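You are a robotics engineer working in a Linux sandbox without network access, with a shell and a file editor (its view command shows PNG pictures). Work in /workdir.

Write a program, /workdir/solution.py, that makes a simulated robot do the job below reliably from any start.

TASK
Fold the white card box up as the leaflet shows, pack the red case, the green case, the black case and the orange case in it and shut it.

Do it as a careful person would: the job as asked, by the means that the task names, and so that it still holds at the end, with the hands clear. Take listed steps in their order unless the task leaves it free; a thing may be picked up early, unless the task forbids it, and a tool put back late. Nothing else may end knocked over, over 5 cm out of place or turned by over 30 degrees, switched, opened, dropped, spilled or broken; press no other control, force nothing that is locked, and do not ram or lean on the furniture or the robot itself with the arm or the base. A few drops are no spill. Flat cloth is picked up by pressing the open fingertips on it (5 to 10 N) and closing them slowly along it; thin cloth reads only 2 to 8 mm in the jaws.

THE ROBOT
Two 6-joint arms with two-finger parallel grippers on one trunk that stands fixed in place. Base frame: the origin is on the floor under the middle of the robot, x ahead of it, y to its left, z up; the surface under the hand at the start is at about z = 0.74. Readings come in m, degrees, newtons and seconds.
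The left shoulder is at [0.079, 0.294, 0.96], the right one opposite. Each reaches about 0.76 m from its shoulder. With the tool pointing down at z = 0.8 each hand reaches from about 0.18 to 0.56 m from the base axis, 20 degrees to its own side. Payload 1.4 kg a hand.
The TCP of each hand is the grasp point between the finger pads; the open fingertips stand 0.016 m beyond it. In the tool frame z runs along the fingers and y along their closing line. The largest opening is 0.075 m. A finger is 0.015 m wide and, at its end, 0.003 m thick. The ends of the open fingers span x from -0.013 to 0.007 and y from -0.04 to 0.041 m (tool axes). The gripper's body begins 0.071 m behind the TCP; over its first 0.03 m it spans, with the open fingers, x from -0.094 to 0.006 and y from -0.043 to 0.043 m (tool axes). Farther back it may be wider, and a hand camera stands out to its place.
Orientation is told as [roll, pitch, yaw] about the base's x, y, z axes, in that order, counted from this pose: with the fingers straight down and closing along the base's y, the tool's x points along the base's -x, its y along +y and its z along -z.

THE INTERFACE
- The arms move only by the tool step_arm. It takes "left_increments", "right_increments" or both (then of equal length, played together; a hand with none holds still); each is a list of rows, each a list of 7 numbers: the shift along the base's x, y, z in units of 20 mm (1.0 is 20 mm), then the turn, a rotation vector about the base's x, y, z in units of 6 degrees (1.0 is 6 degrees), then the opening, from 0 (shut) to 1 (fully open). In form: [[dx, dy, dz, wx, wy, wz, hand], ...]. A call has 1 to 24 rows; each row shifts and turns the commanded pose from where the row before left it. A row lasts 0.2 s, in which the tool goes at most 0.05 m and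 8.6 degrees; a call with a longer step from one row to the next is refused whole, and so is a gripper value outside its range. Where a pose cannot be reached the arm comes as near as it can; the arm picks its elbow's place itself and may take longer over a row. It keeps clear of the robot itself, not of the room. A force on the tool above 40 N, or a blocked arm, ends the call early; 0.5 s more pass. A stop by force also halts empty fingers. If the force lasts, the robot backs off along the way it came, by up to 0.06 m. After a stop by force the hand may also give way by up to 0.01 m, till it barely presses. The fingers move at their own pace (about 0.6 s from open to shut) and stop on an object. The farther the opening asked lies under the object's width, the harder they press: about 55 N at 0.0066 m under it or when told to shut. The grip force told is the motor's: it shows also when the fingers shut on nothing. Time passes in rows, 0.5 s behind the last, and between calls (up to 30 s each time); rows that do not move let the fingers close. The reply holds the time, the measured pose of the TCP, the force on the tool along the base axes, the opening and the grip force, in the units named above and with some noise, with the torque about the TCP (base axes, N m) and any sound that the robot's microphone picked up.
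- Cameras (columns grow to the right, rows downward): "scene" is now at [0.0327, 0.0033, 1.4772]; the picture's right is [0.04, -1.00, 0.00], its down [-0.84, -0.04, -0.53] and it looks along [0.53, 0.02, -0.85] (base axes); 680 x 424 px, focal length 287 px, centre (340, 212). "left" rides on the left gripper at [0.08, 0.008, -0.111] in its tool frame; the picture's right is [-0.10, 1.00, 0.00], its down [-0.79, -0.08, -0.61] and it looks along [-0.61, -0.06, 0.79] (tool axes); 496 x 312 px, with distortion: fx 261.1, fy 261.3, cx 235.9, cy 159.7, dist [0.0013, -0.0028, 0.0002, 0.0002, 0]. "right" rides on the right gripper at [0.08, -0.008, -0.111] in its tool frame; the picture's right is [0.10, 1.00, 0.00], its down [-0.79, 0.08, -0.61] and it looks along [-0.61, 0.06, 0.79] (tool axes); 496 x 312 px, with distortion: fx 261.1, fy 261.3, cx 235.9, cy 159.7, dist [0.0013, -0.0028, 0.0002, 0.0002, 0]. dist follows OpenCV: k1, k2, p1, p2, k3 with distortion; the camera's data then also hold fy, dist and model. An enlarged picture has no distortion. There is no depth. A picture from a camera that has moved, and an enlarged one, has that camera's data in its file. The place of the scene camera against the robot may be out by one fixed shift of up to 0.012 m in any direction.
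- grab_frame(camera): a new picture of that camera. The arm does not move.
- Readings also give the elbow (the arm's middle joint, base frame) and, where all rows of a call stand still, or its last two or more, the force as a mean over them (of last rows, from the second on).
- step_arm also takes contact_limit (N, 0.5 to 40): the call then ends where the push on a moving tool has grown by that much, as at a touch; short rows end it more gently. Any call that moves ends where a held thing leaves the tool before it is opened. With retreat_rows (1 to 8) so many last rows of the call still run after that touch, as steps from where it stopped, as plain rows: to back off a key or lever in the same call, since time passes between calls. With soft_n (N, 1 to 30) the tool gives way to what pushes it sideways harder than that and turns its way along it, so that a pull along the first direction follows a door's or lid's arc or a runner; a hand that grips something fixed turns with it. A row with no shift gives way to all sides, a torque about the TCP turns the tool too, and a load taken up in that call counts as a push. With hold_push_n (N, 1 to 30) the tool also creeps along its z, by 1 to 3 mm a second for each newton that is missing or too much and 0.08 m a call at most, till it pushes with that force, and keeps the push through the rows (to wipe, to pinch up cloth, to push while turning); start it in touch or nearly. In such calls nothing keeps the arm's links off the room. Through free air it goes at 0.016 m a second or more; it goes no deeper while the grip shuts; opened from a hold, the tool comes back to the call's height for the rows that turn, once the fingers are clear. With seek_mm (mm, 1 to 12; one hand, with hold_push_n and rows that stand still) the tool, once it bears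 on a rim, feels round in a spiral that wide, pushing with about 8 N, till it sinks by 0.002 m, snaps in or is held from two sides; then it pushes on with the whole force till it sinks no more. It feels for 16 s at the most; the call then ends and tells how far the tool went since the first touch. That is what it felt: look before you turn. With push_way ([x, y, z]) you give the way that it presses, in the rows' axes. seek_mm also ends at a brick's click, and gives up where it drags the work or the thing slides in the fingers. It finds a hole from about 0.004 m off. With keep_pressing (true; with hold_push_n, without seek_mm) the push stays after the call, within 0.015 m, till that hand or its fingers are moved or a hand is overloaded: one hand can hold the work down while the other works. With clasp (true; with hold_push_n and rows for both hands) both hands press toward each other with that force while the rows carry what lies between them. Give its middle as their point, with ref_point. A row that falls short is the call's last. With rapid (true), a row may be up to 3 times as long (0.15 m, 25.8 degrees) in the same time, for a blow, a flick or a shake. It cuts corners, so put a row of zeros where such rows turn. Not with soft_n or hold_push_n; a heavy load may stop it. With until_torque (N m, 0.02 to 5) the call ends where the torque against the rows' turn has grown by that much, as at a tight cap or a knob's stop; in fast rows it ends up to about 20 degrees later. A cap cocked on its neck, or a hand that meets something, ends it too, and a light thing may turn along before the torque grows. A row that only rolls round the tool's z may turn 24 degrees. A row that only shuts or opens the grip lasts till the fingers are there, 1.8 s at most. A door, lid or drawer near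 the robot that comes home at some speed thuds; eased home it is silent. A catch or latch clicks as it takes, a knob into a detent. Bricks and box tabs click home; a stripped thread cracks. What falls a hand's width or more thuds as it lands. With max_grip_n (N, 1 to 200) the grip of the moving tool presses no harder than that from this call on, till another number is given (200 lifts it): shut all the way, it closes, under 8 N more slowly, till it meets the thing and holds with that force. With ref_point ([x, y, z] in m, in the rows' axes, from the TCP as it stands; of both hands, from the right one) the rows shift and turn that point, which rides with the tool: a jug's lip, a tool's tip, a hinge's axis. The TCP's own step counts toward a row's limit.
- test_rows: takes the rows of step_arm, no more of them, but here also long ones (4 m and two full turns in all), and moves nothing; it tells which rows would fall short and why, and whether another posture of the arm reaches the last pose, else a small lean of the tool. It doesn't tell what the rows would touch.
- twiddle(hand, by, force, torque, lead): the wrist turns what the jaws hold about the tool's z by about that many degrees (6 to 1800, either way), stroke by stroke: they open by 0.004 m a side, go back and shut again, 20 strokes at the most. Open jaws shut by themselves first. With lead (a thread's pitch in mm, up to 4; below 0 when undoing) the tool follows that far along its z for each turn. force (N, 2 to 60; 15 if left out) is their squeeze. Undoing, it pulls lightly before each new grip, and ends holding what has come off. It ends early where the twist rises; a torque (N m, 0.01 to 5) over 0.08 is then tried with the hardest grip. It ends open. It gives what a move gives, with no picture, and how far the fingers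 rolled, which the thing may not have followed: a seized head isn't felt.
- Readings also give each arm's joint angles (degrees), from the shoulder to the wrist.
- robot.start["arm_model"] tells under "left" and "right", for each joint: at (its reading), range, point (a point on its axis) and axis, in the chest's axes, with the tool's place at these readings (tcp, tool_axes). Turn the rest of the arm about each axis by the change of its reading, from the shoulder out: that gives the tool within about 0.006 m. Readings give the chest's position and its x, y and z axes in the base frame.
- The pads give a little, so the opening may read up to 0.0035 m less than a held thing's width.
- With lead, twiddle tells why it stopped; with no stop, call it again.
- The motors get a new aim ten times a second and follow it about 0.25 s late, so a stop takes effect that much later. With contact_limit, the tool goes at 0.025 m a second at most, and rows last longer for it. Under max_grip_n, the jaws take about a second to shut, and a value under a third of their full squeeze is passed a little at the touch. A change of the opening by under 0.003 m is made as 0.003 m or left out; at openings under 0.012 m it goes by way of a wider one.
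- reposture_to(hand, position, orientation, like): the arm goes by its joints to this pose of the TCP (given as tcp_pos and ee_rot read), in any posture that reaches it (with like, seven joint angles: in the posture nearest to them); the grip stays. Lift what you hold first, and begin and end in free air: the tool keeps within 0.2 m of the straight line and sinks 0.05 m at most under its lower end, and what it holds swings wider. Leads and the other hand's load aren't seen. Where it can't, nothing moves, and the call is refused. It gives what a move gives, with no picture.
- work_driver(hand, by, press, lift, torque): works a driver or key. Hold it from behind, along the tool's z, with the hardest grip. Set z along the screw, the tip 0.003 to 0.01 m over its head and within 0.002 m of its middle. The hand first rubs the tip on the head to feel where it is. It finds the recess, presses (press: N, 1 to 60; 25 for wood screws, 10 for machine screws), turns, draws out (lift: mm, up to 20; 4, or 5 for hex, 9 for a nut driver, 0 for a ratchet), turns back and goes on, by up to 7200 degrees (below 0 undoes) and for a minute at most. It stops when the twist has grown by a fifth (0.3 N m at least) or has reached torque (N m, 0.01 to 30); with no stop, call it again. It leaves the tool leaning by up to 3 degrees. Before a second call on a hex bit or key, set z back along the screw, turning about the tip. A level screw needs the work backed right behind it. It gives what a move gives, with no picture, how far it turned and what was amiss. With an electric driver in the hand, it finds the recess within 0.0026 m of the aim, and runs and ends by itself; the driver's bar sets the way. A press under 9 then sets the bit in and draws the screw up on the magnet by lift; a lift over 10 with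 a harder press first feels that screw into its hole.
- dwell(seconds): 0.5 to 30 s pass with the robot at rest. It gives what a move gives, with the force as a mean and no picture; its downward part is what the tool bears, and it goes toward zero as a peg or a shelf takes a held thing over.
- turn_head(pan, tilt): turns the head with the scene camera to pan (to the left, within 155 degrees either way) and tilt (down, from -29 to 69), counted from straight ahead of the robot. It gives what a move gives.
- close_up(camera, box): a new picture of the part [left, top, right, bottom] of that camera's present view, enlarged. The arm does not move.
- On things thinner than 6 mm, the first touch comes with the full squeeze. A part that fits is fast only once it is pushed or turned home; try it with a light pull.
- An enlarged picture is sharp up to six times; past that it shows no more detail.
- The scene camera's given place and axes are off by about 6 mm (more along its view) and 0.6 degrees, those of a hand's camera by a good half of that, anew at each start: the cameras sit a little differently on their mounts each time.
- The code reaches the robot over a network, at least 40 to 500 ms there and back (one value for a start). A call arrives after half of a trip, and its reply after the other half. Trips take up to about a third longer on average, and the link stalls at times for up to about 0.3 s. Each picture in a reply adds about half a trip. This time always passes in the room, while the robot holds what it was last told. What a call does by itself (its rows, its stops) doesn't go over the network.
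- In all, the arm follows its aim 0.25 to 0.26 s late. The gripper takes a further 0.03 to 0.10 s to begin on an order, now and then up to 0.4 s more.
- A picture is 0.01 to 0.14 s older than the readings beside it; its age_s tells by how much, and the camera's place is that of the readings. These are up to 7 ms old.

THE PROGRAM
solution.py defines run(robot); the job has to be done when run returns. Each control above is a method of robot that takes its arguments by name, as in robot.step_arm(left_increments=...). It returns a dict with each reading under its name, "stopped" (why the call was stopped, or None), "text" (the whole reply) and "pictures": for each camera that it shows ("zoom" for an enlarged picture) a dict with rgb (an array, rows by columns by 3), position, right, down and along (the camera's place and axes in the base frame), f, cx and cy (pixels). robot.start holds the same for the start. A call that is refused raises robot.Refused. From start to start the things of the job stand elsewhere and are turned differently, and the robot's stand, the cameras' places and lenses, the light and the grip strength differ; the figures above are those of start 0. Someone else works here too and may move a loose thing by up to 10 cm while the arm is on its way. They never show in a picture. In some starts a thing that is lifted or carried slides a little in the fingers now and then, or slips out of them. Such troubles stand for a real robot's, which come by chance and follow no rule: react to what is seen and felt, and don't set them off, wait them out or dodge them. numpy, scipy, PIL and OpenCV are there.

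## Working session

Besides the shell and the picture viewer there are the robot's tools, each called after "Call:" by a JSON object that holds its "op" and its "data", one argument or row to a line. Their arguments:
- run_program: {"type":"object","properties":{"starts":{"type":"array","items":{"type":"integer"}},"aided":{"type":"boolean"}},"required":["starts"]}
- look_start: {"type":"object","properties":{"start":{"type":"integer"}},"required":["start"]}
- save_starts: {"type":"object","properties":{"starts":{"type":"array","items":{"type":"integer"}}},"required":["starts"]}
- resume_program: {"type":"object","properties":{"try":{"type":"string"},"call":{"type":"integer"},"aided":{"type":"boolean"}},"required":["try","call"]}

Start 0 reads:
time: 0.0
left_tcp_pos: [0.3398, 0.1995, 0.9526]
left_ee_rot: [-0.6, -0.2, -0.1]
left_wrist_force: [0.5, -0.5, 0.0]
left_torque: [0.0, 0.02, -0.01]
left_opening: 0.0749
left_grip_force: 0.1
left_joint angles: [17.0, 14.5, 0.0, 94.4, 70.7, 89.5, 17.0]
left_elbow: [0.1421, 0.2751, 1.216]
right_tcp_pos: [0.3546, -0.4805, 0.9531]
right_ee_rot: [-0.8, -0.2, -0.2]
right_wrist_force: [1.1, 0.6, 0.1]
right_torque: [0.04, 0.02, -0.01]
right_opening: 0.0749
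right_grip_force: 0.0
right_joint angles: [-27.8, 24.5, 0.0, 80.8, 74.2, 90.6, -27.6]
right_elbow: [0.1739, -0.3601, 1.2]
chest position: [-0.0, 0.0, 0.9601]
chest axes: [[1.0, -0.0002, 0.0], [0.0002, 1.0, 0.0], [0.0, 0.0, 1.0]]
head pan, tilt: [2.4, 57.7]
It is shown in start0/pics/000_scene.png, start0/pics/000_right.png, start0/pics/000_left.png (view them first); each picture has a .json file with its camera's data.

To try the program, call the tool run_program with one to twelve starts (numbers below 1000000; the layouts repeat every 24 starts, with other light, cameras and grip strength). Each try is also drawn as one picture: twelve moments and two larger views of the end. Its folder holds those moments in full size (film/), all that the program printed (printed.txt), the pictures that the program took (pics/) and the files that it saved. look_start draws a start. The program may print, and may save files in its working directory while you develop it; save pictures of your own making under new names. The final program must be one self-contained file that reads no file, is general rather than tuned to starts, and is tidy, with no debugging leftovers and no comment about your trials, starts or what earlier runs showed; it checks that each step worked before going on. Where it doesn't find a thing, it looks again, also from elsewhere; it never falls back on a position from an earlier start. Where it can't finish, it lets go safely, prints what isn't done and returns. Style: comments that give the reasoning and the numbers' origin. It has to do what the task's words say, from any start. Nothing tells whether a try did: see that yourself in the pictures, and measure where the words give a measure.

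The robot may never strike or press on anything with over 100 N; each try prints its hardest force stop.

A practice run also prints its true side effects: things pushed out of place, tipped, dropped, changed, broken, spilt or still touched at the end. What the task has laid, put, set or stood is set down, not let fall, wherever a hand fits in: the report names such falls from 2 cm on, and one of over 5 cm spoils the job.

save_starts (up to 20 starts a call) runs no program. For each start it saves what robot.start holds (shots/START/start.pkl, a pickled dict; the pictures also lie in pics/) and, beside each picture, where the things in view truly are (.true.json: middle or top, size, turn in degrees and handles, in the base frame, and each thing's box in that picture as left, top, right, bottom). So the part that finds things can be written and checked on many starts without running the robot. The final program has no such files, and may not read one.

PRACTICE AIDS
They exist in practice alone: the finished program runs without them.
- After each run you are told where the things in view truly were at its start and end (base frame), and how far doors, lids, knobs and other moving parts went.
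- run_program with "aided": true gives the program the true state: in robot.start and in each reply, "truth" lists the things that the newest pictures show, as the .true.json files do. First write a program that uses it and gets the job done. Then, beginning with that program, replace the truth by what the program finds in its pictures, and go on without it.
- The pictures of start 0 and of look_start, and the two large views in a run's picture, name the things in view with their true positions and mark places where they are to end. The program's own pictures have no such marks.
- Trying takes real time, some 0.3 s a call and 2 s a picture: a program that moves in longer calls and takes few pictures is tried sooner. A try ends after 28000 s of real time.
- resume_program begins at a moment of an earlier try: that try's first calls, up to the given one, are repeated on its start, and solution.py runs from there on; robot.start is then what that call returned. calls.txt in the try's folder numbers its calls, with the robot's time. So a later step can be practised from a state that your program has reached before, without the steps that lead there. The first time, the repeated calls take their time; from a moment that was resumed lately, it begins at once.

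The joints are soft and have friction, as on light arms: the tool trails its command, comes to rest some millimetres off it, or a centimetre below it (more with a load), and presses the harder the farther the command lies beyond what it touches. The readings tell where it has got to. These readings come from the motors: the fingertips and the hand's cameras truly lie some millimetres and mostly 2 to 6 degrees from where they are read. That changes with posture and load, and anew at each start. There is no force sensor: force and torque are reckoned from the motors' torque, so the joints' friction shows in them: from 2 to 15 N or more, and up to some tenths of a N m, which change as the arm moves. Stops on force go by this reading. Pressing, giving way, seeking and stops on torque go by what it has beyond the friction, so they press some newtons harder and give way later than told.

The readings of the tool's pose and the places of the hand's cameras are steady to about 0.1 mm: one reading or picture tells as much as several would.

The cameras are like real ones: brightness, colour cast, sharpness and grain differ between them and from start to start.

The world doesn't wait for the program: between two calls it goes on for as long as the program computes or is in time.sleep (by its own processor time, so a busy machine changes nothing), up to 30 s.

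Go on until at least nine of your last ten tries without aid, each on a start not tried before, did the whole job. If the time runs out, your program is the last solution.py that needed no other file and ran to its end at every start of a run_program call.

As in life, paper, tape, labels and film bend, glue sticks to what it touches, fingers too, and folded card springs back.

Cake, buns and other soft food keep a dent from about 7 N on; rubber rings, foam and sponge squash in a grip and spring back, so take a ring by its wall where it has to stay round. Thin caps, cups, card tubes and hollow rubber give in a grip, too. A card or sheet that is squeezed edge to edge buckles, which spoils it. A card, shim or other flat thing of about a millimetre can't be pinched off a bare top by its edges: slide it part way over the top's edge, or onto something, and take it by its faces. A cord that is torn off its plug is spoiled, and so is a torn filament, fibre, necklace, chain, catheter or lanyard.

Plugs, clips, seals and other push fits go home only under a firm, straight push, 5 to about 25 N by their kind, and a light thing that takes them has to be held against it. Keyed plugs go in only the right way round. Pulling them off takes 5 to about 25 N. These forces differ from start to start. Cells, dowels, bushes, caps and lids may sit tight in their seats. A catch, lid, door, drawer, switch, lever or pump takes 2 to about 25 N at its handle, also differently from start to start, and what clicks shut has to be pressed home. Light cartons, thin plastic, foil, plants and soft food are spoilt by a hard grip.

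```bash
cd /workdir; ls -laR . | head -50; cat start0/pics/*.json; nproc; free -g; python3 -V
```

```text
.:
total 16
drwxr-xr-x  4 agent agent 4096 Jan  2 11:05 .
drwxr-xr-x 22 root  root  4096 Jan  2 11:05 ..
drwxr-xr-x  2 agent agent 4096 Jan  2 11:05 pics
drwxr-xr-x  3 agent agent 4096 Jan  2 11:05 start0

./pics:
total 8
drwxr-xr-x 2 agent agent 4096 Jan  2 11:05 .
drwxr-xr-x 4 agent agent 4096 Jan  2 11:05 ..

./start0:
total 12
drwxr-xr-x 3 agent agent 4096 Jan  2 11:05 .
drwxr-xr-x 4 agent agent 4096 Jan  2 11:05 ..
drwxr-xr-x 2 agent agent 4096 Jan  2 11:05 pics

./start0/pics:
total 828
drwxr-xr-x 2 agent agent   4096 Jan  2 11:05 .
drwxr-xr-x 3 agent agent   4096 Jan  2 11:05 ..
-rw-r--r-- 1 agent agent    278 Jan  1  1970 000_left.json
-rw-r--r-- 1 agent agent 236095 Jan  1  1970 000_left.png
-rw-r--r-- 1 agent agent    278 Jan  1  1970 000_right.json
-rw-r--r-- 1 agent agent 192419 Jan  1  1970 000_right.png
-rw-r--r-- 1 agent agent    197 Jan  1  1970 000_scene.json
-rw-r--r-- 1 agent agent 395048 Jan  1  1970 000_scene.png
{"position": [0.2584, 0.2088, 1.0633], "right": [0.0968, 0.9953, -0.0096], "down": [0.7852, -0.0704, 0.6152], "along": [0.6116, -0.0671, -0.7883], "f": 261.1, "cx": 235.9, "cy": 159.7, "fy": 261.3, "dist": [0.0013, -0.0028, 0.0002, 0.0002, 0], "model": "radial", "age_s": 0.039}{"position": [0.2751, -0.4855, 1.0654], "right": [-0.0956, 0.9953, -0.0137], "down": [0.7855, 0.0838, 0.6131], "along": [0.6113, 0.0478, -0.7899], "f": 261.1, "cx": 235.9, "cy": 159.7, "fy": 261.3, "dist": [0.0013, -0.0028, 0.0002, 0.0002, 0], "model": "radial", "age_s": 0.047}{"position": [0.0327, 0.0033, 1.4772], "right": [0.0418, -0.9991, 0.0], "down": [-0.8444, -0.0353, -0.5345], "along": [0.5341, 0.0224, -0.8451], "f": 287.4, "cx": 340.0, "cy": 212.0, "age_s":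 0.04}2
               total        used        free      shared  buff/cache   available
Mem:               3           0           3           0           0           3
Swap:              0           0           0
Python 3.13.15
```

View /workdir/start0/pics/000_scene.png

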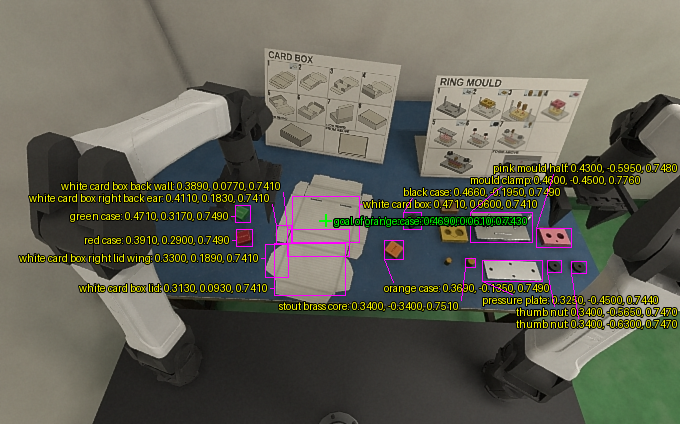

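View /workdir/start0/pics/000_left.png

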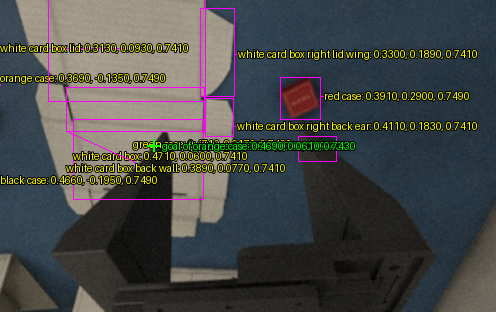

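View /workdir/start0/pics/000_right.png

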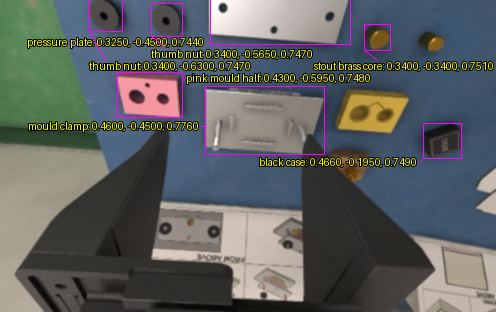

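```bash
cd /workdir; cat > solution.py <<'EOF'
import pickle, numpy as np
from PIL import Image
def run(robot):
    print({k:(v if k not in('pictures',) else list(v)) for k,v in robot.start.items()})
    print(dir(robot))
    for i,b in enumerate([[255,40,410,170],[262,55,335,105],[330,60,405,110],[262,90,335,140],[325,95,400,165],[230,165,420,305]]):
        r=robot.close_up(camera='scene',box=b)
        p=r['pictures']['zoom']
        print({k:v for k,v in p.items() if k!='rgb'}, p['rgb'].shape)
        Image.fromarray(p['rgb']).save(f'z{i}.png')
    print(r['text'])
EOF
```

```text
(no output)
```

Call:
{"op": "run_program", "data": {
  "starts": [0],
  "aided": true
}}

```text
start 0: the program ran to its end; ended at 2 s after 6 calls; force stops 0; side effects: none; picture: runs/001_start0/film.png
truly, at the start (base frame, m): white card box middle [0.471, 0.06, 0.741], turned 78.0 degrees; red case middle [0.391, 0.29, 0.749], turned 112.0 degrees; white card box inside top [0.469, 0.061, 0.743], turned 78.0 degrees; green case middle [0.471, 0.317, 0.749], turned -115.0 degrees; black case middle [0.466, -0.195, 0.749], turned -148.0 degrees; orange case middle [0.369, -0.135, 0.749], turned -36.0 degrees; white card box right lid wing middle [0.33, 0.189, 0.741], turned to 0.0 degrees (shut 90.0, open 0.0); pressure plate middle [0.325, -0.45, 0.744], turned -90.0 degrees; thumb nut middle [0.34, -0.565, 0.747], turned -90.0 degrees; white card box right back ear middle [0.411, 0.183, 0.741], turned to 0.0 degrees (shut 90.0, open 0.0); mould clamp middle [0.46, -0.45, 0.776], turned -90.0 degrees; white card box lid middle [0.313, 0.093, 0.741], turned to -0.0 degrees (shut 90.0, open 0.0); pink mould half middle [0.43, -0.595, 0.748], turned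 -90.0 degrees; stout brass core middle [0.34, -0.34, 0.751], turned -90.0 degrees; thumb nut middle [0.34, -0.63, 0.747], turned -90.0 degrees; white card box back wall middle [0.389, 0.077, 0.741], turned to -0.0 degrees (shut 90.0, open 0.0)
truly, at the end (base frame, m): white card box middle [0.471, 0.06, 0.741], turned 78.0 degrees; red case middle [0.391, 0.29, 0.749], turned 112.0 degrees; white card box inside top [0.469, 0.061, 0.743], turned 78.0 degrees; green case middle [0.471, 0.317, 0.749], turned -115.0 degrees; black case middle [0.466, -0.195, 0.749], turned -148.0 degrees; orange case middle [0.369, -0.135, 0.749], turned -36.0 degrees; white card box right lid wing middle [0.33, 0.189, 0.741], turned to 0.0 degrees (shut 90.0, open 0.0); pressure plate middle [0.325, -0.45, 0.744], turned -90.0 degrees; thumb nut middle [0.34, -0.565, 0.747], turned -90.0 degrees; white card box right back ear middle [0.411, 0.183, 0.741], turned to 0.0 degrees (shut 90.0, open 0.0); mould clamp middle [0.46, -0.45, 0.776], turned -90.0 degrees; white card box lid middle [0.313, 0.093, 0.741], turned to -0.0 degrees (shut 90.0, open 0.0); pink mould half middle [0.43, -0.595, 0.748], turned -90.0 degrees; stout brass core middle [0.34, -0.34, 0.751], turned -90.0 degrees; thumb nut middle [0.34, -0.63, 0.747], turned -90.0 degrees; white card box back wall middle [0.389, 0.077, 0.741], turned to -0.0 degrees (shut 90.0, open 0.0)
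truly, parts that move: white card box right lid wing turns from 90 (shut) to 0 (open) degrees: 0 at the start, 0 to 0 on the way, 0 at the end; white card box right back ear turns from 90 (shut) to 0 (open) degrees: 0 at the start, 0 to 0 on the way, 0 at the end; white card box lid turns from 90 (shut) to 0 (open) degrees: -0 at the start, -0 to -0 on the way, -0 at the end; white card box back wall turns from 90 (shut) to 0 (open) degrees: -0 at the start, -0 to -0 on the way, -0 at the end
, 0.0], [0.1745, -0.3604, 0.2402], [0.3975, -0.4781, 0.2336], [0.4331, -0.4968, 0.16], [0.3982, -0.4789, 0.1243]], 'axis': [[0.0, 0.0, 1.0], [0.4667, 0.8844, 0.0], [0.0, 0.0, 0.0], [0.4667, 0.8844, 0.0], [0.4667, 0.8844, 0.0], [-0.8844, 0.4666, -0.0093], [0.0031, -0.014, -0.9999]], 'slides': [False, False, False, False, False, False, False], 'tcp': [0.3546, -0.4806, -0.0068], 'tool_axes': [[-1.0, 0.0037, -0.0031], [0.0037, 0.9999, -0.014], [0.0031, -0.014, -0.9999]]}}}
['Refused', '__class__', '__copy__', '__deepcopy__', '__delattr__', '__dict__', '__dir__', '__doc__', '__eq__', '__firstlineno__', '__format__', '__ge__', '__getattr__', '__getattribute__', '__getstate__', '__gt__', '__hash__', '__init__', '__init_subclass__', '__le__', '__lt__', '__module__', '__ne__', '__new__', '__reduce__', '__reduce_ex__', '__repr__', '__setattr__', '__sizeof__', '__static_attributes__', '__str__', '__subclasshook__', '__weakref__', '_answer', '_n', 'start']
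{'position': array([0.0327, 0.0033, 1.4772]), 'right': array([ 0.042 , -0.9991,  0.    ]), 'down': array([-0.8444, -0.0355, -0.5345]), 'along': array([ 0.5341,  0.0224, -0.8451]), 'f': 937.4, 'cx': 364.5, 'cy': 561.0, 'age_s': 0.033} (424, 680, 3)
{'position': array([0.0327, 0.0033, 1.4772]), 'right': array([ 0.042 , -0.9991,  0.    ]), 'down': array([-0.8444, -0.0355, -0.5345]), 'along': array([ 0.5341,  0.0225, -0.8451]), 'f': 2437.2, 'cx': 691.9, 'cy': 1331.4, 'age_s': 0.023} (424, 680, 3)
{'position': array([0.0327, 0.0033, 1.4772]), 'right': array([ 0.042 , -0.9991,  0.    ]), 'down': array([-0.8444, -0.0355, -0.5345]), 'along': array([ 0.5341,  0.0225, -0.8451]), 'f': 2437.2, 'cx': 106.8, 'cy': 1289.0, 'age_s': 0.037} (424, 680, 3)
{'position': array([0.0327, 0.0033, 1.4772]), 'right': array([ 0.042 , -0.9991,  0.    ]), 'down': array([-0.8444, -0.0355, -0.5345]), 'along': array([ 0.5341,  0.0225, -0.8451]), 'f': 2437.2, 'cx': 691.9, 'cy': 1034.6, 'age_s': 0.037} (424, 680, 3)
{'position': array([0.0327, 0.0033, 1.4772]), 'right': array([ 0.042 , -0.9991,  0.    ]), 'down': array([-0.8444, -0.0355, -0.5345]), 'along': array([ 0.5341,  0.0225, -0.8451]), 'f': 1740.9, 'cx': 203.7, 'cy': 708.7, 'age_s': 0.037} (424, 680, 3)
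{'position': array([0.0327, 0.0033, 1.4772]), 'right': array([ 0.042 , -0.9991,  0.    ]), 'down': array([-0.8444, -0.0355, -0.5345]), 'along': array([ 0.5341,  0.0225, -0.8451]), 'f': 870.4, 'cx': 385.4, 'cy': 142.3, 'age_s': 0.037} (424, 680, 3)
3.03 times; it has an f, cx and cy of its own
```

Call:
{"op": "save_starts", "data": {
  "starts": [0,1,2,3,4,5,6,7,8,9,10,11]
}}

```text
shots/0: start.pkl, pics/000_scene.true.json, pics/000_right.true.json, pics/000_left.true.json
shots/1: start.pkl, pics/000_scene.true.json, pics/000_right.true.json, pics/000_left.true.json
shots/2: start.pkl, pics/000_scene.true.json, pics/000_right.true.json, pics/000_left.true.json
shots/3: start.pkl, pics/000_scene.true.json, pics/000_right.true.json, pics/000_left.true.json
shots/4: start.pkl, pics/000_scene.true.json, pics/000_right.true.json, pics/000_left.true.json
shots/5: start.pkl, pics/000_scene.true.json, pics/000_right.true.json, pics/000_left.true.json
shots/6: start.pkl, pics/000_scene.true.json, pics/000_right.true.json, pics/000_left.true.json
shots/7: start.pkl, pics/000_scene.true.json, pics/000_right.true.json, pics/000_left.true.json
shots/8: start.pkl, pics/000_scene.true.json, pics/000_right.true.json, pics/000_left.true.json
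shots/9: start.pkl, pics/000_scene.true.json, pics/000_right.true.json, pics/000_left.true.json
shots/10: start.pkl, pics/000_scene.true.json, pics/000_right.true.json, pics/000_left.true.json
shots/11: start.pkl, pics/000_scene.true.json, pics/000_right.true.json, pics/000_left.true.json
```

```bash
cd /workdir; ls -R runs/001_start0; cat runs/001_start0/printed.txt | head -c 9000; echo; cat shots/0/pics/000_scene.true.json
```

```text
runs/001_start0:
calls.txt
film
film.png
pics
printed.txt
solution.py
z0.png
z1.png
z2.png
z3.png
z4.png
z5.png

runs/001_start0/film:
00_0s.png
01_0s.png
02_0s.png
03_0s.png
04_0s.png
05_0s.png
06_2s.png
07_2s.png
08_2s.png
09_2s.png
10_2s.png
11_2s.png

runs/001_start0/pics:
000_left.json
000_left.png
000_right.json
000_right.png
000_scene.json
000_scene.png
001_zoom.json
001_zoom.png
002_zoom.json
002_zoom.png
003_zoom.json
003_zoom.png
004_zoom.json
004_zoom.png
005_zoom.json
005_zoom.png
006_zoom.json
006_zoom.png
{'stopped': None, 'text': 'time: 0.0\nleft_tcp_pos: [0.3398, 0.1995, 0.9526]\nleft_ee_rot: [-0.6, -0.2, -0.1]\nleft_wrist_force: [0.5, -0.5, 0.0]\nleft_torque: [0.0, 0.02, -0.01]\nleft_opening: 0.0749\nleft_grip_force: 0.1\nleft_joint angles: [17.0, 14.5, 0.0, 94.4, 70.7, 89.5, 17.0]\nleft_elbow: [0.1421, 0.2751, 1.216]\nright_tcp_pos: [0.3546, -0.4805, 0.9531]\nright_ee_rot: [-0.8, -0.2, -0.2]\nright_wrist_force: [1.1, 0.6, 0.1]\nright_torque: [0.04, 0.02, -0.01]\nright_opening: 0.0749\nright_grip_force: 0.0\nright_joint angles: [-27.8, 24.5, 0.0, 80.8, 74.2, 90.6, -27.6]\nright_elbow: [0.1739, -0.3601, 1.2]\nchest position: [-0.0, 0.0, 0.9601]\nchest axes: [[1.0, -0.0002, 0.0], [0.0002, 1.0, 0.0], [0.0, 0.0, 1.0]]\nhead pan, tilt: [2.4, 57.7]', 'time': 0.0, 'left_tcp_pos': [0.3398, 0.1995, 0.9526], 'left_ee_rot': [-0.6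, -0.2, -0.1], 'left_wrist_force': [0.5, -0.5, 0.0], 'left_torque': [0.0, 0.02, -0.01], 'left_opening': 0.0749, 'left_grip_force': 0.1, 'left_joint angles': [17.0, 14.5, 0.0, 94.4, 70.7, 89.5, 17.0], 'left_elbow': [0.1421, 0.2751, 1.216], 'right_tcp_pos': [0.3546, -0.4805, 0.9531], 'right_ee_rot': [-0.8, -0.2, -0.2], 'right_wrist_force': [1.1, 0.6, 0.1], 'right_torque': [0.04, 0.02, -0.01], 'right_opening': 0.0749, 'right_grip_force': 0.0, 'right_joint angles': [-27.8, 24.5, 0.0, 80.8, 74.2, 90.6, -27.6], 'right_elbow': [0.1739, -0.3601, 1.2], 'chest position': [-0.0, 0.0, 0.9601], 'chest axes': [[1.0, -0.0002, 0.0], [0.0002, 1.0, 0.0], [0.0, 0.0, 1.0]], 'head pan, tilt': [2.4, 57.7], 'truth': [{'name': 'white card box', 'centre': [0.471, 0.06, 0.741], 'size': [0.173, 0.123, 0.003], 'yaw': 78.0, 'tilt': 0, 'foot_top_z': [0.74, 0.743]}, {'name': 'red case', 'centre': [0.391, 0.29, 0.749], 'size': [0.038, 0.038, 0.018], 'yaw': 112.0, 'tilt': 0, 'foot_top_z': [0.74, 0.758]}, {'name': 'white card box inside', 'top': [0.469, 0.061, 0.743], 'size': [0.146, 0.086], 'yaw': 78.0}, {'name': 'green case', 'centre': [0.471, 0.317, 0.749], 'size': [0.038, 0.038, 0.018], 'yaw': -115.0, 'tilt': 0, 'foot_top_z': [0.74, 0.758]}, {'name': 'black case', 'centre': [0.466, -0.195, 0.749], 'size': [0.038, 0.038, 0.018], 'yaw': -148.0, 'tilt': 0, 'foot_top_z': [0.74, 0.758]}, {'name': 'orange case', 'centre': [0.369, -0.135, 0.749], 'size': [0.038, 0.038, 0.018], 'yaw': -36.0, 'tilt': 0, 'foot_top_z': [0.74, 0.758]}, {'name': 'white card box right lid wing', 'centre': [0.33, 0.189, 0.741], 'handles': [[0.323, 0.202, 0.741]], 'moves': 'turns', 'axis': [0.98, -0.2, 0.0], 'pivot': [0.329, 0.173, 0.741], 'now': 0.0, 'shut_open': [90.0, 0.0]}, {'name': 'pressure plate', 'centre': [0.325, -0.45, 0.744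], 'size': [0.14, 0.052, 0.008], 'yaw': -90.0, 'tilt': 0, 'foot_top_z': [0.74, 0.748]}, {'name': 'thumb nut', 'centre': [0.34, -0.565, 0.747], 'size': [0.03, 0.03, 0.015], 'yaw': -90.0, 'tilt': 0, 'foot_top_z': [0.74, 0.755]}, {'name': 'white card box right back ear', 'centre': [0.411, 0.183, 0.741], 'handles': [[0.393, 0.182, 0.741]], 'moves': 'turns', 'axis': [0.2, 0.98, 0.0], 'pivot': [0.436, 0.179, 0.741], 'now': 0.0, 'shut_open': [90.0, 0.0]}, {'name': 'mould clamp', 'centre': [0.46, -0.45, 0.776], 'size': [0.15, 0.09, 0.072], 'yaw': -90.0, 'tilt': 0, 'foot_top_z': [0.74, 0.812]}, {'name': 'white card box lid', 'centre': [0.313, 0.093, 0.741], 'moves': 'turns', 'axis': [0.2, 0.98, 0.0], 'pivot': [0.368, 0.081, 0.741], 'now': -0.0, 'shut_open': [90.0, 0.0]}, {'name': 'pink mould half', 'centre': [0.43, -0.595, 0.748], 'size': [0.072, 0.05, 0.016], 'yaw': -90.0, 'tilt': 0, 'foot_top_z': [0.74, 0.756]}, {'name': 'stout brass core', 'centre': [0.34, -0.34, 0.751], 'size': [0.02, 0.02, 0.023], 'yaw': -90.0, 'tilt': 0, 'foot_top_z': [0.74, 0.763]}, {'name': 'thumb nut', 'centre': [0.34, -0.63, 0.747], 'size': [0.03, 0.03, 0.015], 'yaw': -90.0, 'tilt': 0, 'foot_top_z': [0.74, 0.755]}, {'name': 'white card box back wall', 'centre': [0.389, 0.077, 0.741], 'moves': 'turns', 'axis': [0.2, 0.98, 0.0], 'pivot': [0.41, 0.073, 0.741], 'now': -0.0, 'shut_open': [90.0, 0.0]}], 'pictures': ['scene', 'right', 'left'], 'arm_model': {'left': {'at': [17.0, 14.53, 0.0, 94.39, 70.73, 89.49, 16.95], 'range': [[-148.0, 173.0], [-88.0, 118.0], [0.0, 0.0], [2.0, 175.0], [-88.0, 88.0], [2.0, 178.0], [-118.0, 118.0]], 'point': [[0.06, 0.3, -0.0409], [0.0791, 0.2941, 0.0], [0.0791, 0.2941, 0.0], [0.1424, 0.2748, 0.2556], [0.3827, 0.2013, 0.2329], [0.4209, 0.1896, 0.1592], [0.3833, 0.2008, 0.1236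]], 'axis': [[0.0, 0.0, -1.0], [0.2924, 0.9563, 0.0], [0.0, 0.0, 0.0], [0.2924, 0.9563, 0.0], [0.2924, 0.9563, 0.0], [0.9563, -0.2924, 0.0063], [-0.0034, 0.0103, 0.9999]], 'slides': [False, False, False, False, False, False, False], 'tcp': [0.3397, 0.1995, -0.0075], 'tool_axes': [[-1.0, 0.0009, -0.0034], [0.001, 0.9999, -0.0103], [0.0034, -0.0103, -0.9999]]}, 'right': {'at': [-27.82, 24.5, 0.0, 80.77, 74.21, 90.63, -27.61], 'range': [[-148.0, 173.0], [-88.0, 118.0], [0.0, 0.0], [2.0, 175.0], [-88.0, 88.0], [2.0, 178.0], [-118.0, 118.0]], 'point': [[0.06, -0.3, -0.0409], [0.0777, -0.3093, 0.0], [0.0777, -0.3093, 0.0], [0.1745, -0.3604, 0.2402], [0.3975, -0.4781, 0.2336], [0.4331, -0.4968, 0.16], [0.3982, -0.4789, 0.1243]], 'axis': [[0.0, 0.0, 1.0], [0.4667, 0.8844, 0.0], [0.0, 0.0, 0.0], [0.4667, 0.8844, 0.0], [0.4667, 0.8844, 0.0], [-0.8844, 0.4666, -0.0093], [0.0031, -0.014, -0.9999]], 'slides': [False, False, False, False, False, False, False], 'tcp': [0.3546, -0.4806, -0.0068], 'tool_axes': [[-1.0, 0.0037, -0.0031], [0.0037, 0.9999, -0.014], [0.0031, -0.014, -0.9999]]}}}
['Refused', '__class__', '__copy__', '__deepcopy__', '__delattr__', '__dict__', '__dir__', '__doc__', '__eq__', '__firstlineno__', '__format__', '__ge__', '__getattr__', '__getattribute__', '__getstate__', '__gt__', '__hash__', '__init__', '__init_subclass__', '__le__', '__lt__', '__module__', '__ne__', '__new__', '__reduce__', '__reduce_ex__', '__repr__', '__setattr__', '__sizeof__', '__static_attributes__', '__str__', '__subclasshook__', '__weakref__', '_answer', '_n', 'start']
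{'position': array([0.0327, 0.0033, 1.4772]), 'right': array([ 0.042 , -0.9991,  0.    ]), 'down': array([-0.8444, -0.0355, -0.5345]), 'along': array([ 0.5341,  0.0224, -0.8451]), 'f': 937.4, 'cx': 364.5, 'cy': 561.0, 'age_s': 0.033} (424, 680, 3)
{'position': array([0.0327, 0.0033, 1.4772]), 'right': array([ 0.042 , -0.9991,  0.    ]), 'down': array([-0.8444, -0.0355, -0.5345]), 'along': array([ 0.5341,  0.0225, -0.8451]), 'f': 2437.2, 'cx': 691.9, 'cy': 1331.4, 'age_s': 0.023} (424, 680, 3)
{'position': array([0.0327, 0.0033, 1.4772]), 'right': array([ 0.042 , -0.9991,  0.    ]), 'down': array([-0.8444, -0.0355, -0.5345]), 'along': array([ 0.5341,  0.0225, -0.8451]), 'f': 2437.2, 'cx': 106.8, 'cy': 1289.0, 'age_s': 0.037} (424, 680, 3)
{'position': array([0.0327, 0.0033, 1.4772]), 'right': array([ 0.042 , -0.9991,  0.    ]), 'down': array([-0.8444, -0.0355, -0.5345]), 'along': array([ 0.5341,  0.0225, -0.8451]), 'f': 2437.2, 'cx': 691.9, 'cy': 1034.6, 'age_s': 0.037} (424, 680, 3)
{'position': array([0.0327, 0.0033, 1.4772]), 'right': array([ 0.042 , -0.9991,  0.    ]), 'down': array([-0.8444, -0.0355, -0.5345]), 'along': array([ 0.5341,  0.0225, -0.8451]), 'f': 1740.9, 'cx': 203.7, 'cy': 708.7, 'age_s': 0.037} (424, 680, 3)
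{'position': array([0.0327, 0.0033, 1.4772]), 'right': array([ 0.042 , -0.9991,  0.    ]), 'down': array([-0.8444, -0.0355, -0.5345]), 'along': array([ 0.5341,  0.0225, -0.8451]), 'f': 870.4, 'cx': 385.4, 'cy': 142.3, 'age_s': 0.037} (424, 680, 3)
3.03 times; it has an f, cx and cy of its own

{"time_s": 0.0, "things": [{"name": "white card box", "centre": [0.471, 0.06, 0.741], "size": [0.173, 0.123, 0.003], "yaw": 78.0, "tilt": 0, "foot_top_z": [0.74, 0.743], "box": [292, 196, 359, 242]}, {"name": "red case", "centre": [0.391, 0.29, 0.749], "size": [0.038, 0.038, 0.018], "yaw": 112.0, "tilt": 0, "foot_top_z": [0.74, 0.758], "box": [236, 229, 252, 246]}, {"name": "white card box inside", "top": [0.469, 0.061, 0.743], "size": [0.146, 0.086], "yaw": 78.0}, {"name": "green case", "centre": [0.471, 0.317, 0.749], "size": [0.038, 0.038, 0.018], "yaw": -115.0, "tilt": 0, "foot_top_z": [0.74, 0.758], "box": [235, 205, 250, 222]}, {"name": "black case", "centre": [0.466, -0.195, 0.749], "size": [0.038, 0.038, 0.018], "yaw": -148.0, "tilt": 0, "foot_top_z": [0.74, 0.758], "box": [403, 212, 421, 229]}, {"name": "orange case", "centre": [0.369, -0.135, 0.749], "size": [0.038, 0.038, 0.018], "yaw": -36.0, "tilt": 0, "foot_top_z": [0.74, 0.758], "box": [384, 240, 403, 259]}, {"name": "white card box right lid wing", "centre": [0.33, 0.189, 0.741], "handles": [[0.323, 0.202, 0.741]], "moves": "turns", "axis": [0.98, -0.2, 0.0], "pivot": [0.329, 0.173, 0.741], "now": 0.0, "shut_open": [90.0, 0.0], "box": [265, 244, 288, 277]}, {"name": "pressure plate", "centre": [0.325, -0.45, 0.744], "size": [0.14, 0.052, 0.008], "yaw": -90.0, "tilt": 0, "foot_top_z": [0.74, 0.748], "box": [482, 260, 542, 281]}, {"name": "thumb nut", "centre": [0.34, -0.565, 0.747], "size": [0.03, 0.03, 0.015], "yaw":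 -90.0, "tilt": 0, "foot_top_z": [0.74, 0.755], "box": [547, 260, 561, 272]}, {"name": "white card box right back ear", "centre": [0.411, 0.183, 0.741], "handles": [[0.393, 0.182, 0.741]], "moves": "turns", "axis": [0.2, 0.98, 0.0], "pivot": [0.436, 0.179, 0.741], "now": 0.0, "shut_open": [90.0, 0.0], "box": [276, 225, 291, 243]}, {"name": "mould clamp", "centre": [0.46, -0.45, 0.776], "size": [0.15, 0.09, 0.072], "yaw": -90.0, "tilt": 0, "foot_top_z": [0.74, 0.812], "box": [470, 212, 532, 242]}, {"name": "white card box lid", "centre": [0.313, 0.093, 0.741], "moves": "turns", "axis": [0.2, 0.98, 0.0], "pivot": [0.368, 0.081, 0.741], "now": -0.0, "shut_open": [90.0, 0.0], "box": [274, 243, 345, 295]}, {"name": "pink mould half", "centre": [0.43, -0.595, 0.748], "size": [0.072, 0.05, 0.016], "yaw": -90.0, "tilt": 0, "foot_top_z": [0.74, 0.756], "box": [536, 228, 571, 247]}, {"name": "stout brass core", "centre": [0.34, -0.34, 0.751], "size": [0.02, 0.02, 0.023], "yaw": -90.0, "tilt": 0, "foot_top_z": [0.74, 0.763], "box": [465, 258, 475, 267]}, {"name": "thumb nut", "centre": [0.34, -0.63, 0.747], "size": [0.03, 0.03, 0.015], "yaw": -90.0, "tilt": 0, "foot_top_z": [0.74, 0.755], "box": [571, 261, 586, 273]}, {"name": "white card box back wall", "centre": [0.389, 0.077, 0.741], "moves": "turns", "axis": [0.2, 0.98, 0.0], "pivot": [0.41, 0.073, 0.741], "now": -0.0, "shut_open": [90.0, 0.0], "box": [287, 229, 349, 256]}]}
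```

View /workdir/runs/001_start0/film.png

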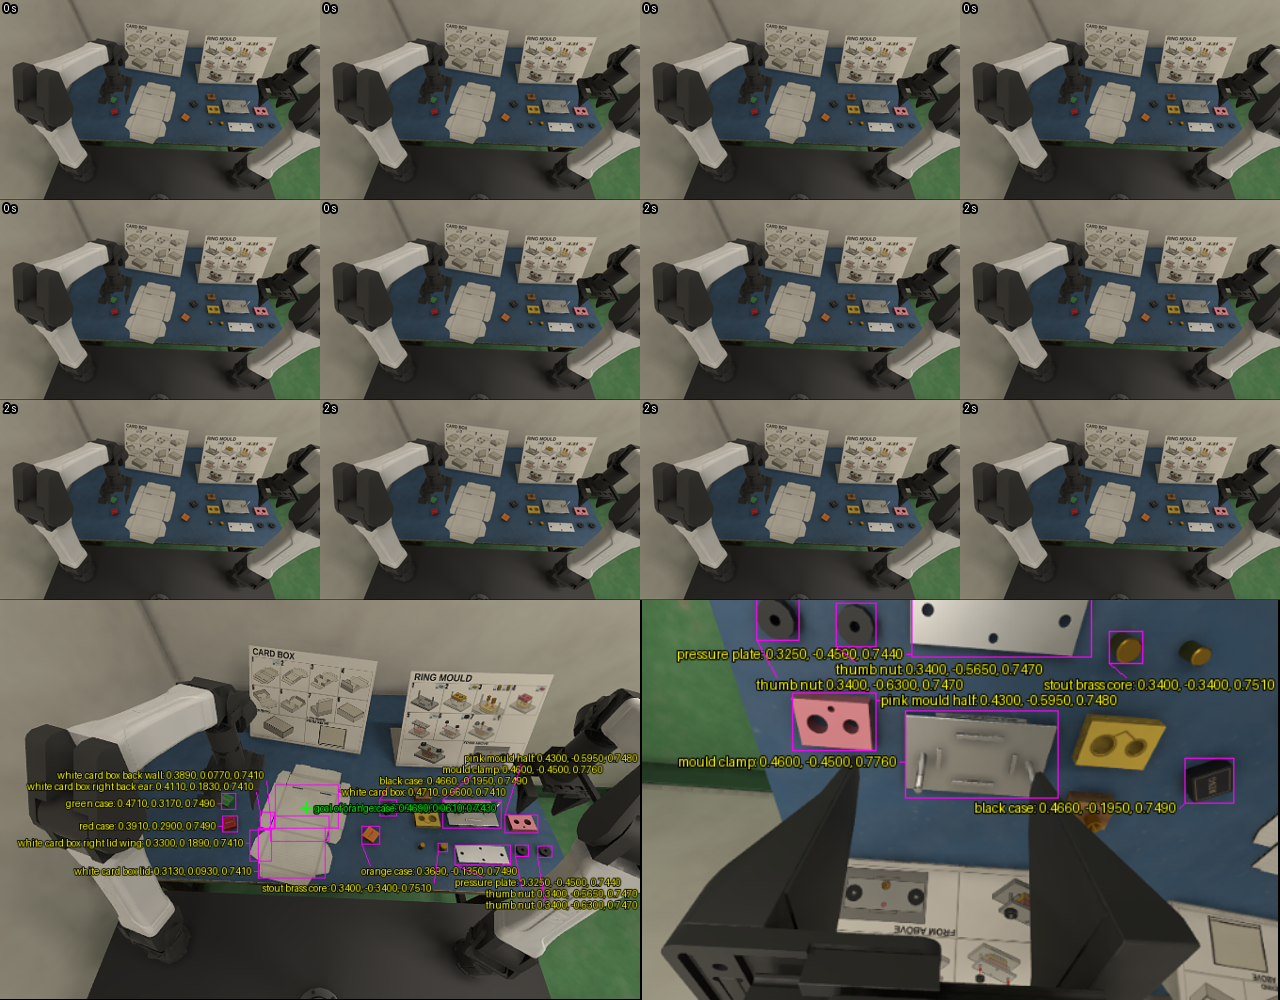

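View /workdir/runs/001_start0/z0.png

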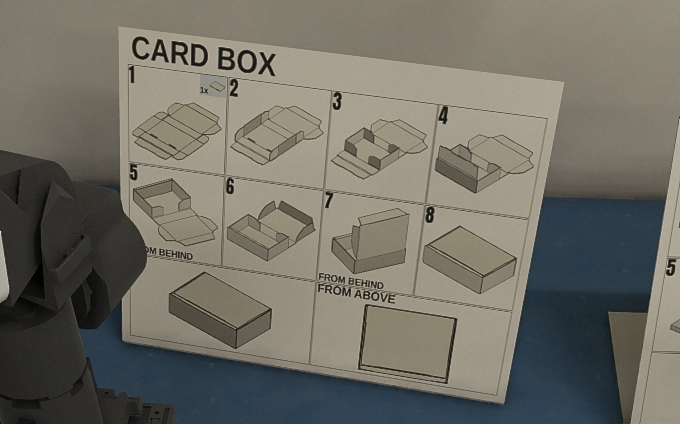

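```bash
cd /workdir; python3 -c "
from PIL import Image
im=Image.new('RGB',(1360,848))
for i in range(4):
    im.paste(Image.open(f'runs/001_start0/z{i+1}.png'),((i%2)*680,(i//2)*424))
im.save('pics/leaf.png')
"
```

```text
(no output)
```

View /workdir/pics/leaf.png

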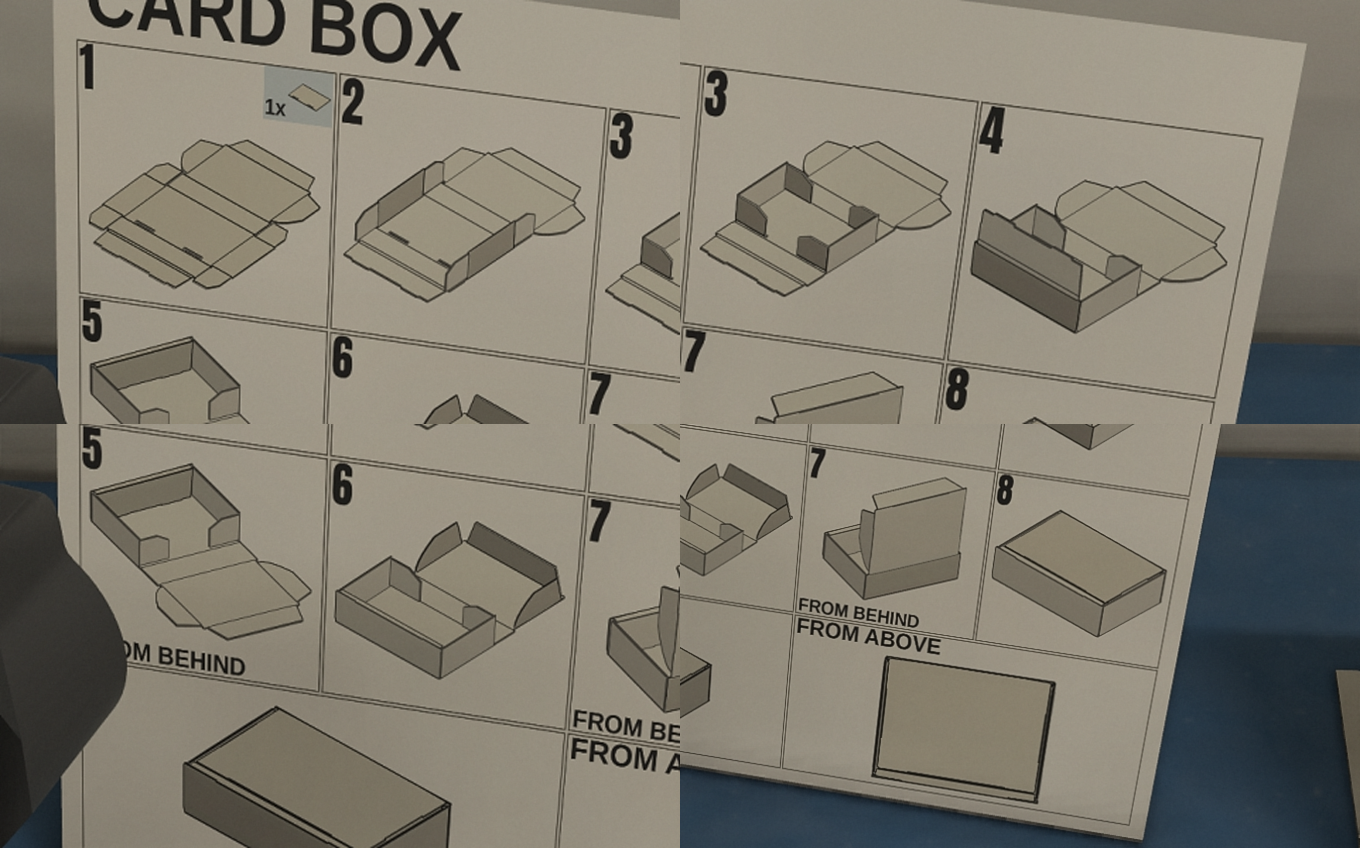

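View /workdir/runs/001_start0/z5.png

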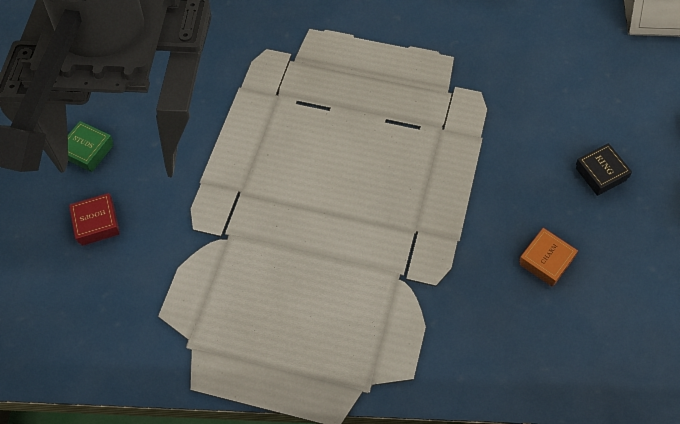

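Call:
{"op": "save_starts", "data": {
  "starts": [12,13,14,15]
}}

```text
shots/12: start.pkl, pics/000_scene.true.json, pics/000_right.true.json, pics/000_left.true.json
shots/13: start.pkl, pics/000_scene.true.json, pics/000_right.true.json, pics/000_left.true.json
shots/14: start.pkl, pics/000_scene.true.json, pics/000_right.true.json, pics/000_left.true.json
shots/15: start.pkl, pics/000_scene.true.json, pics/000_right.true.json, pics/000_left.true.json
```

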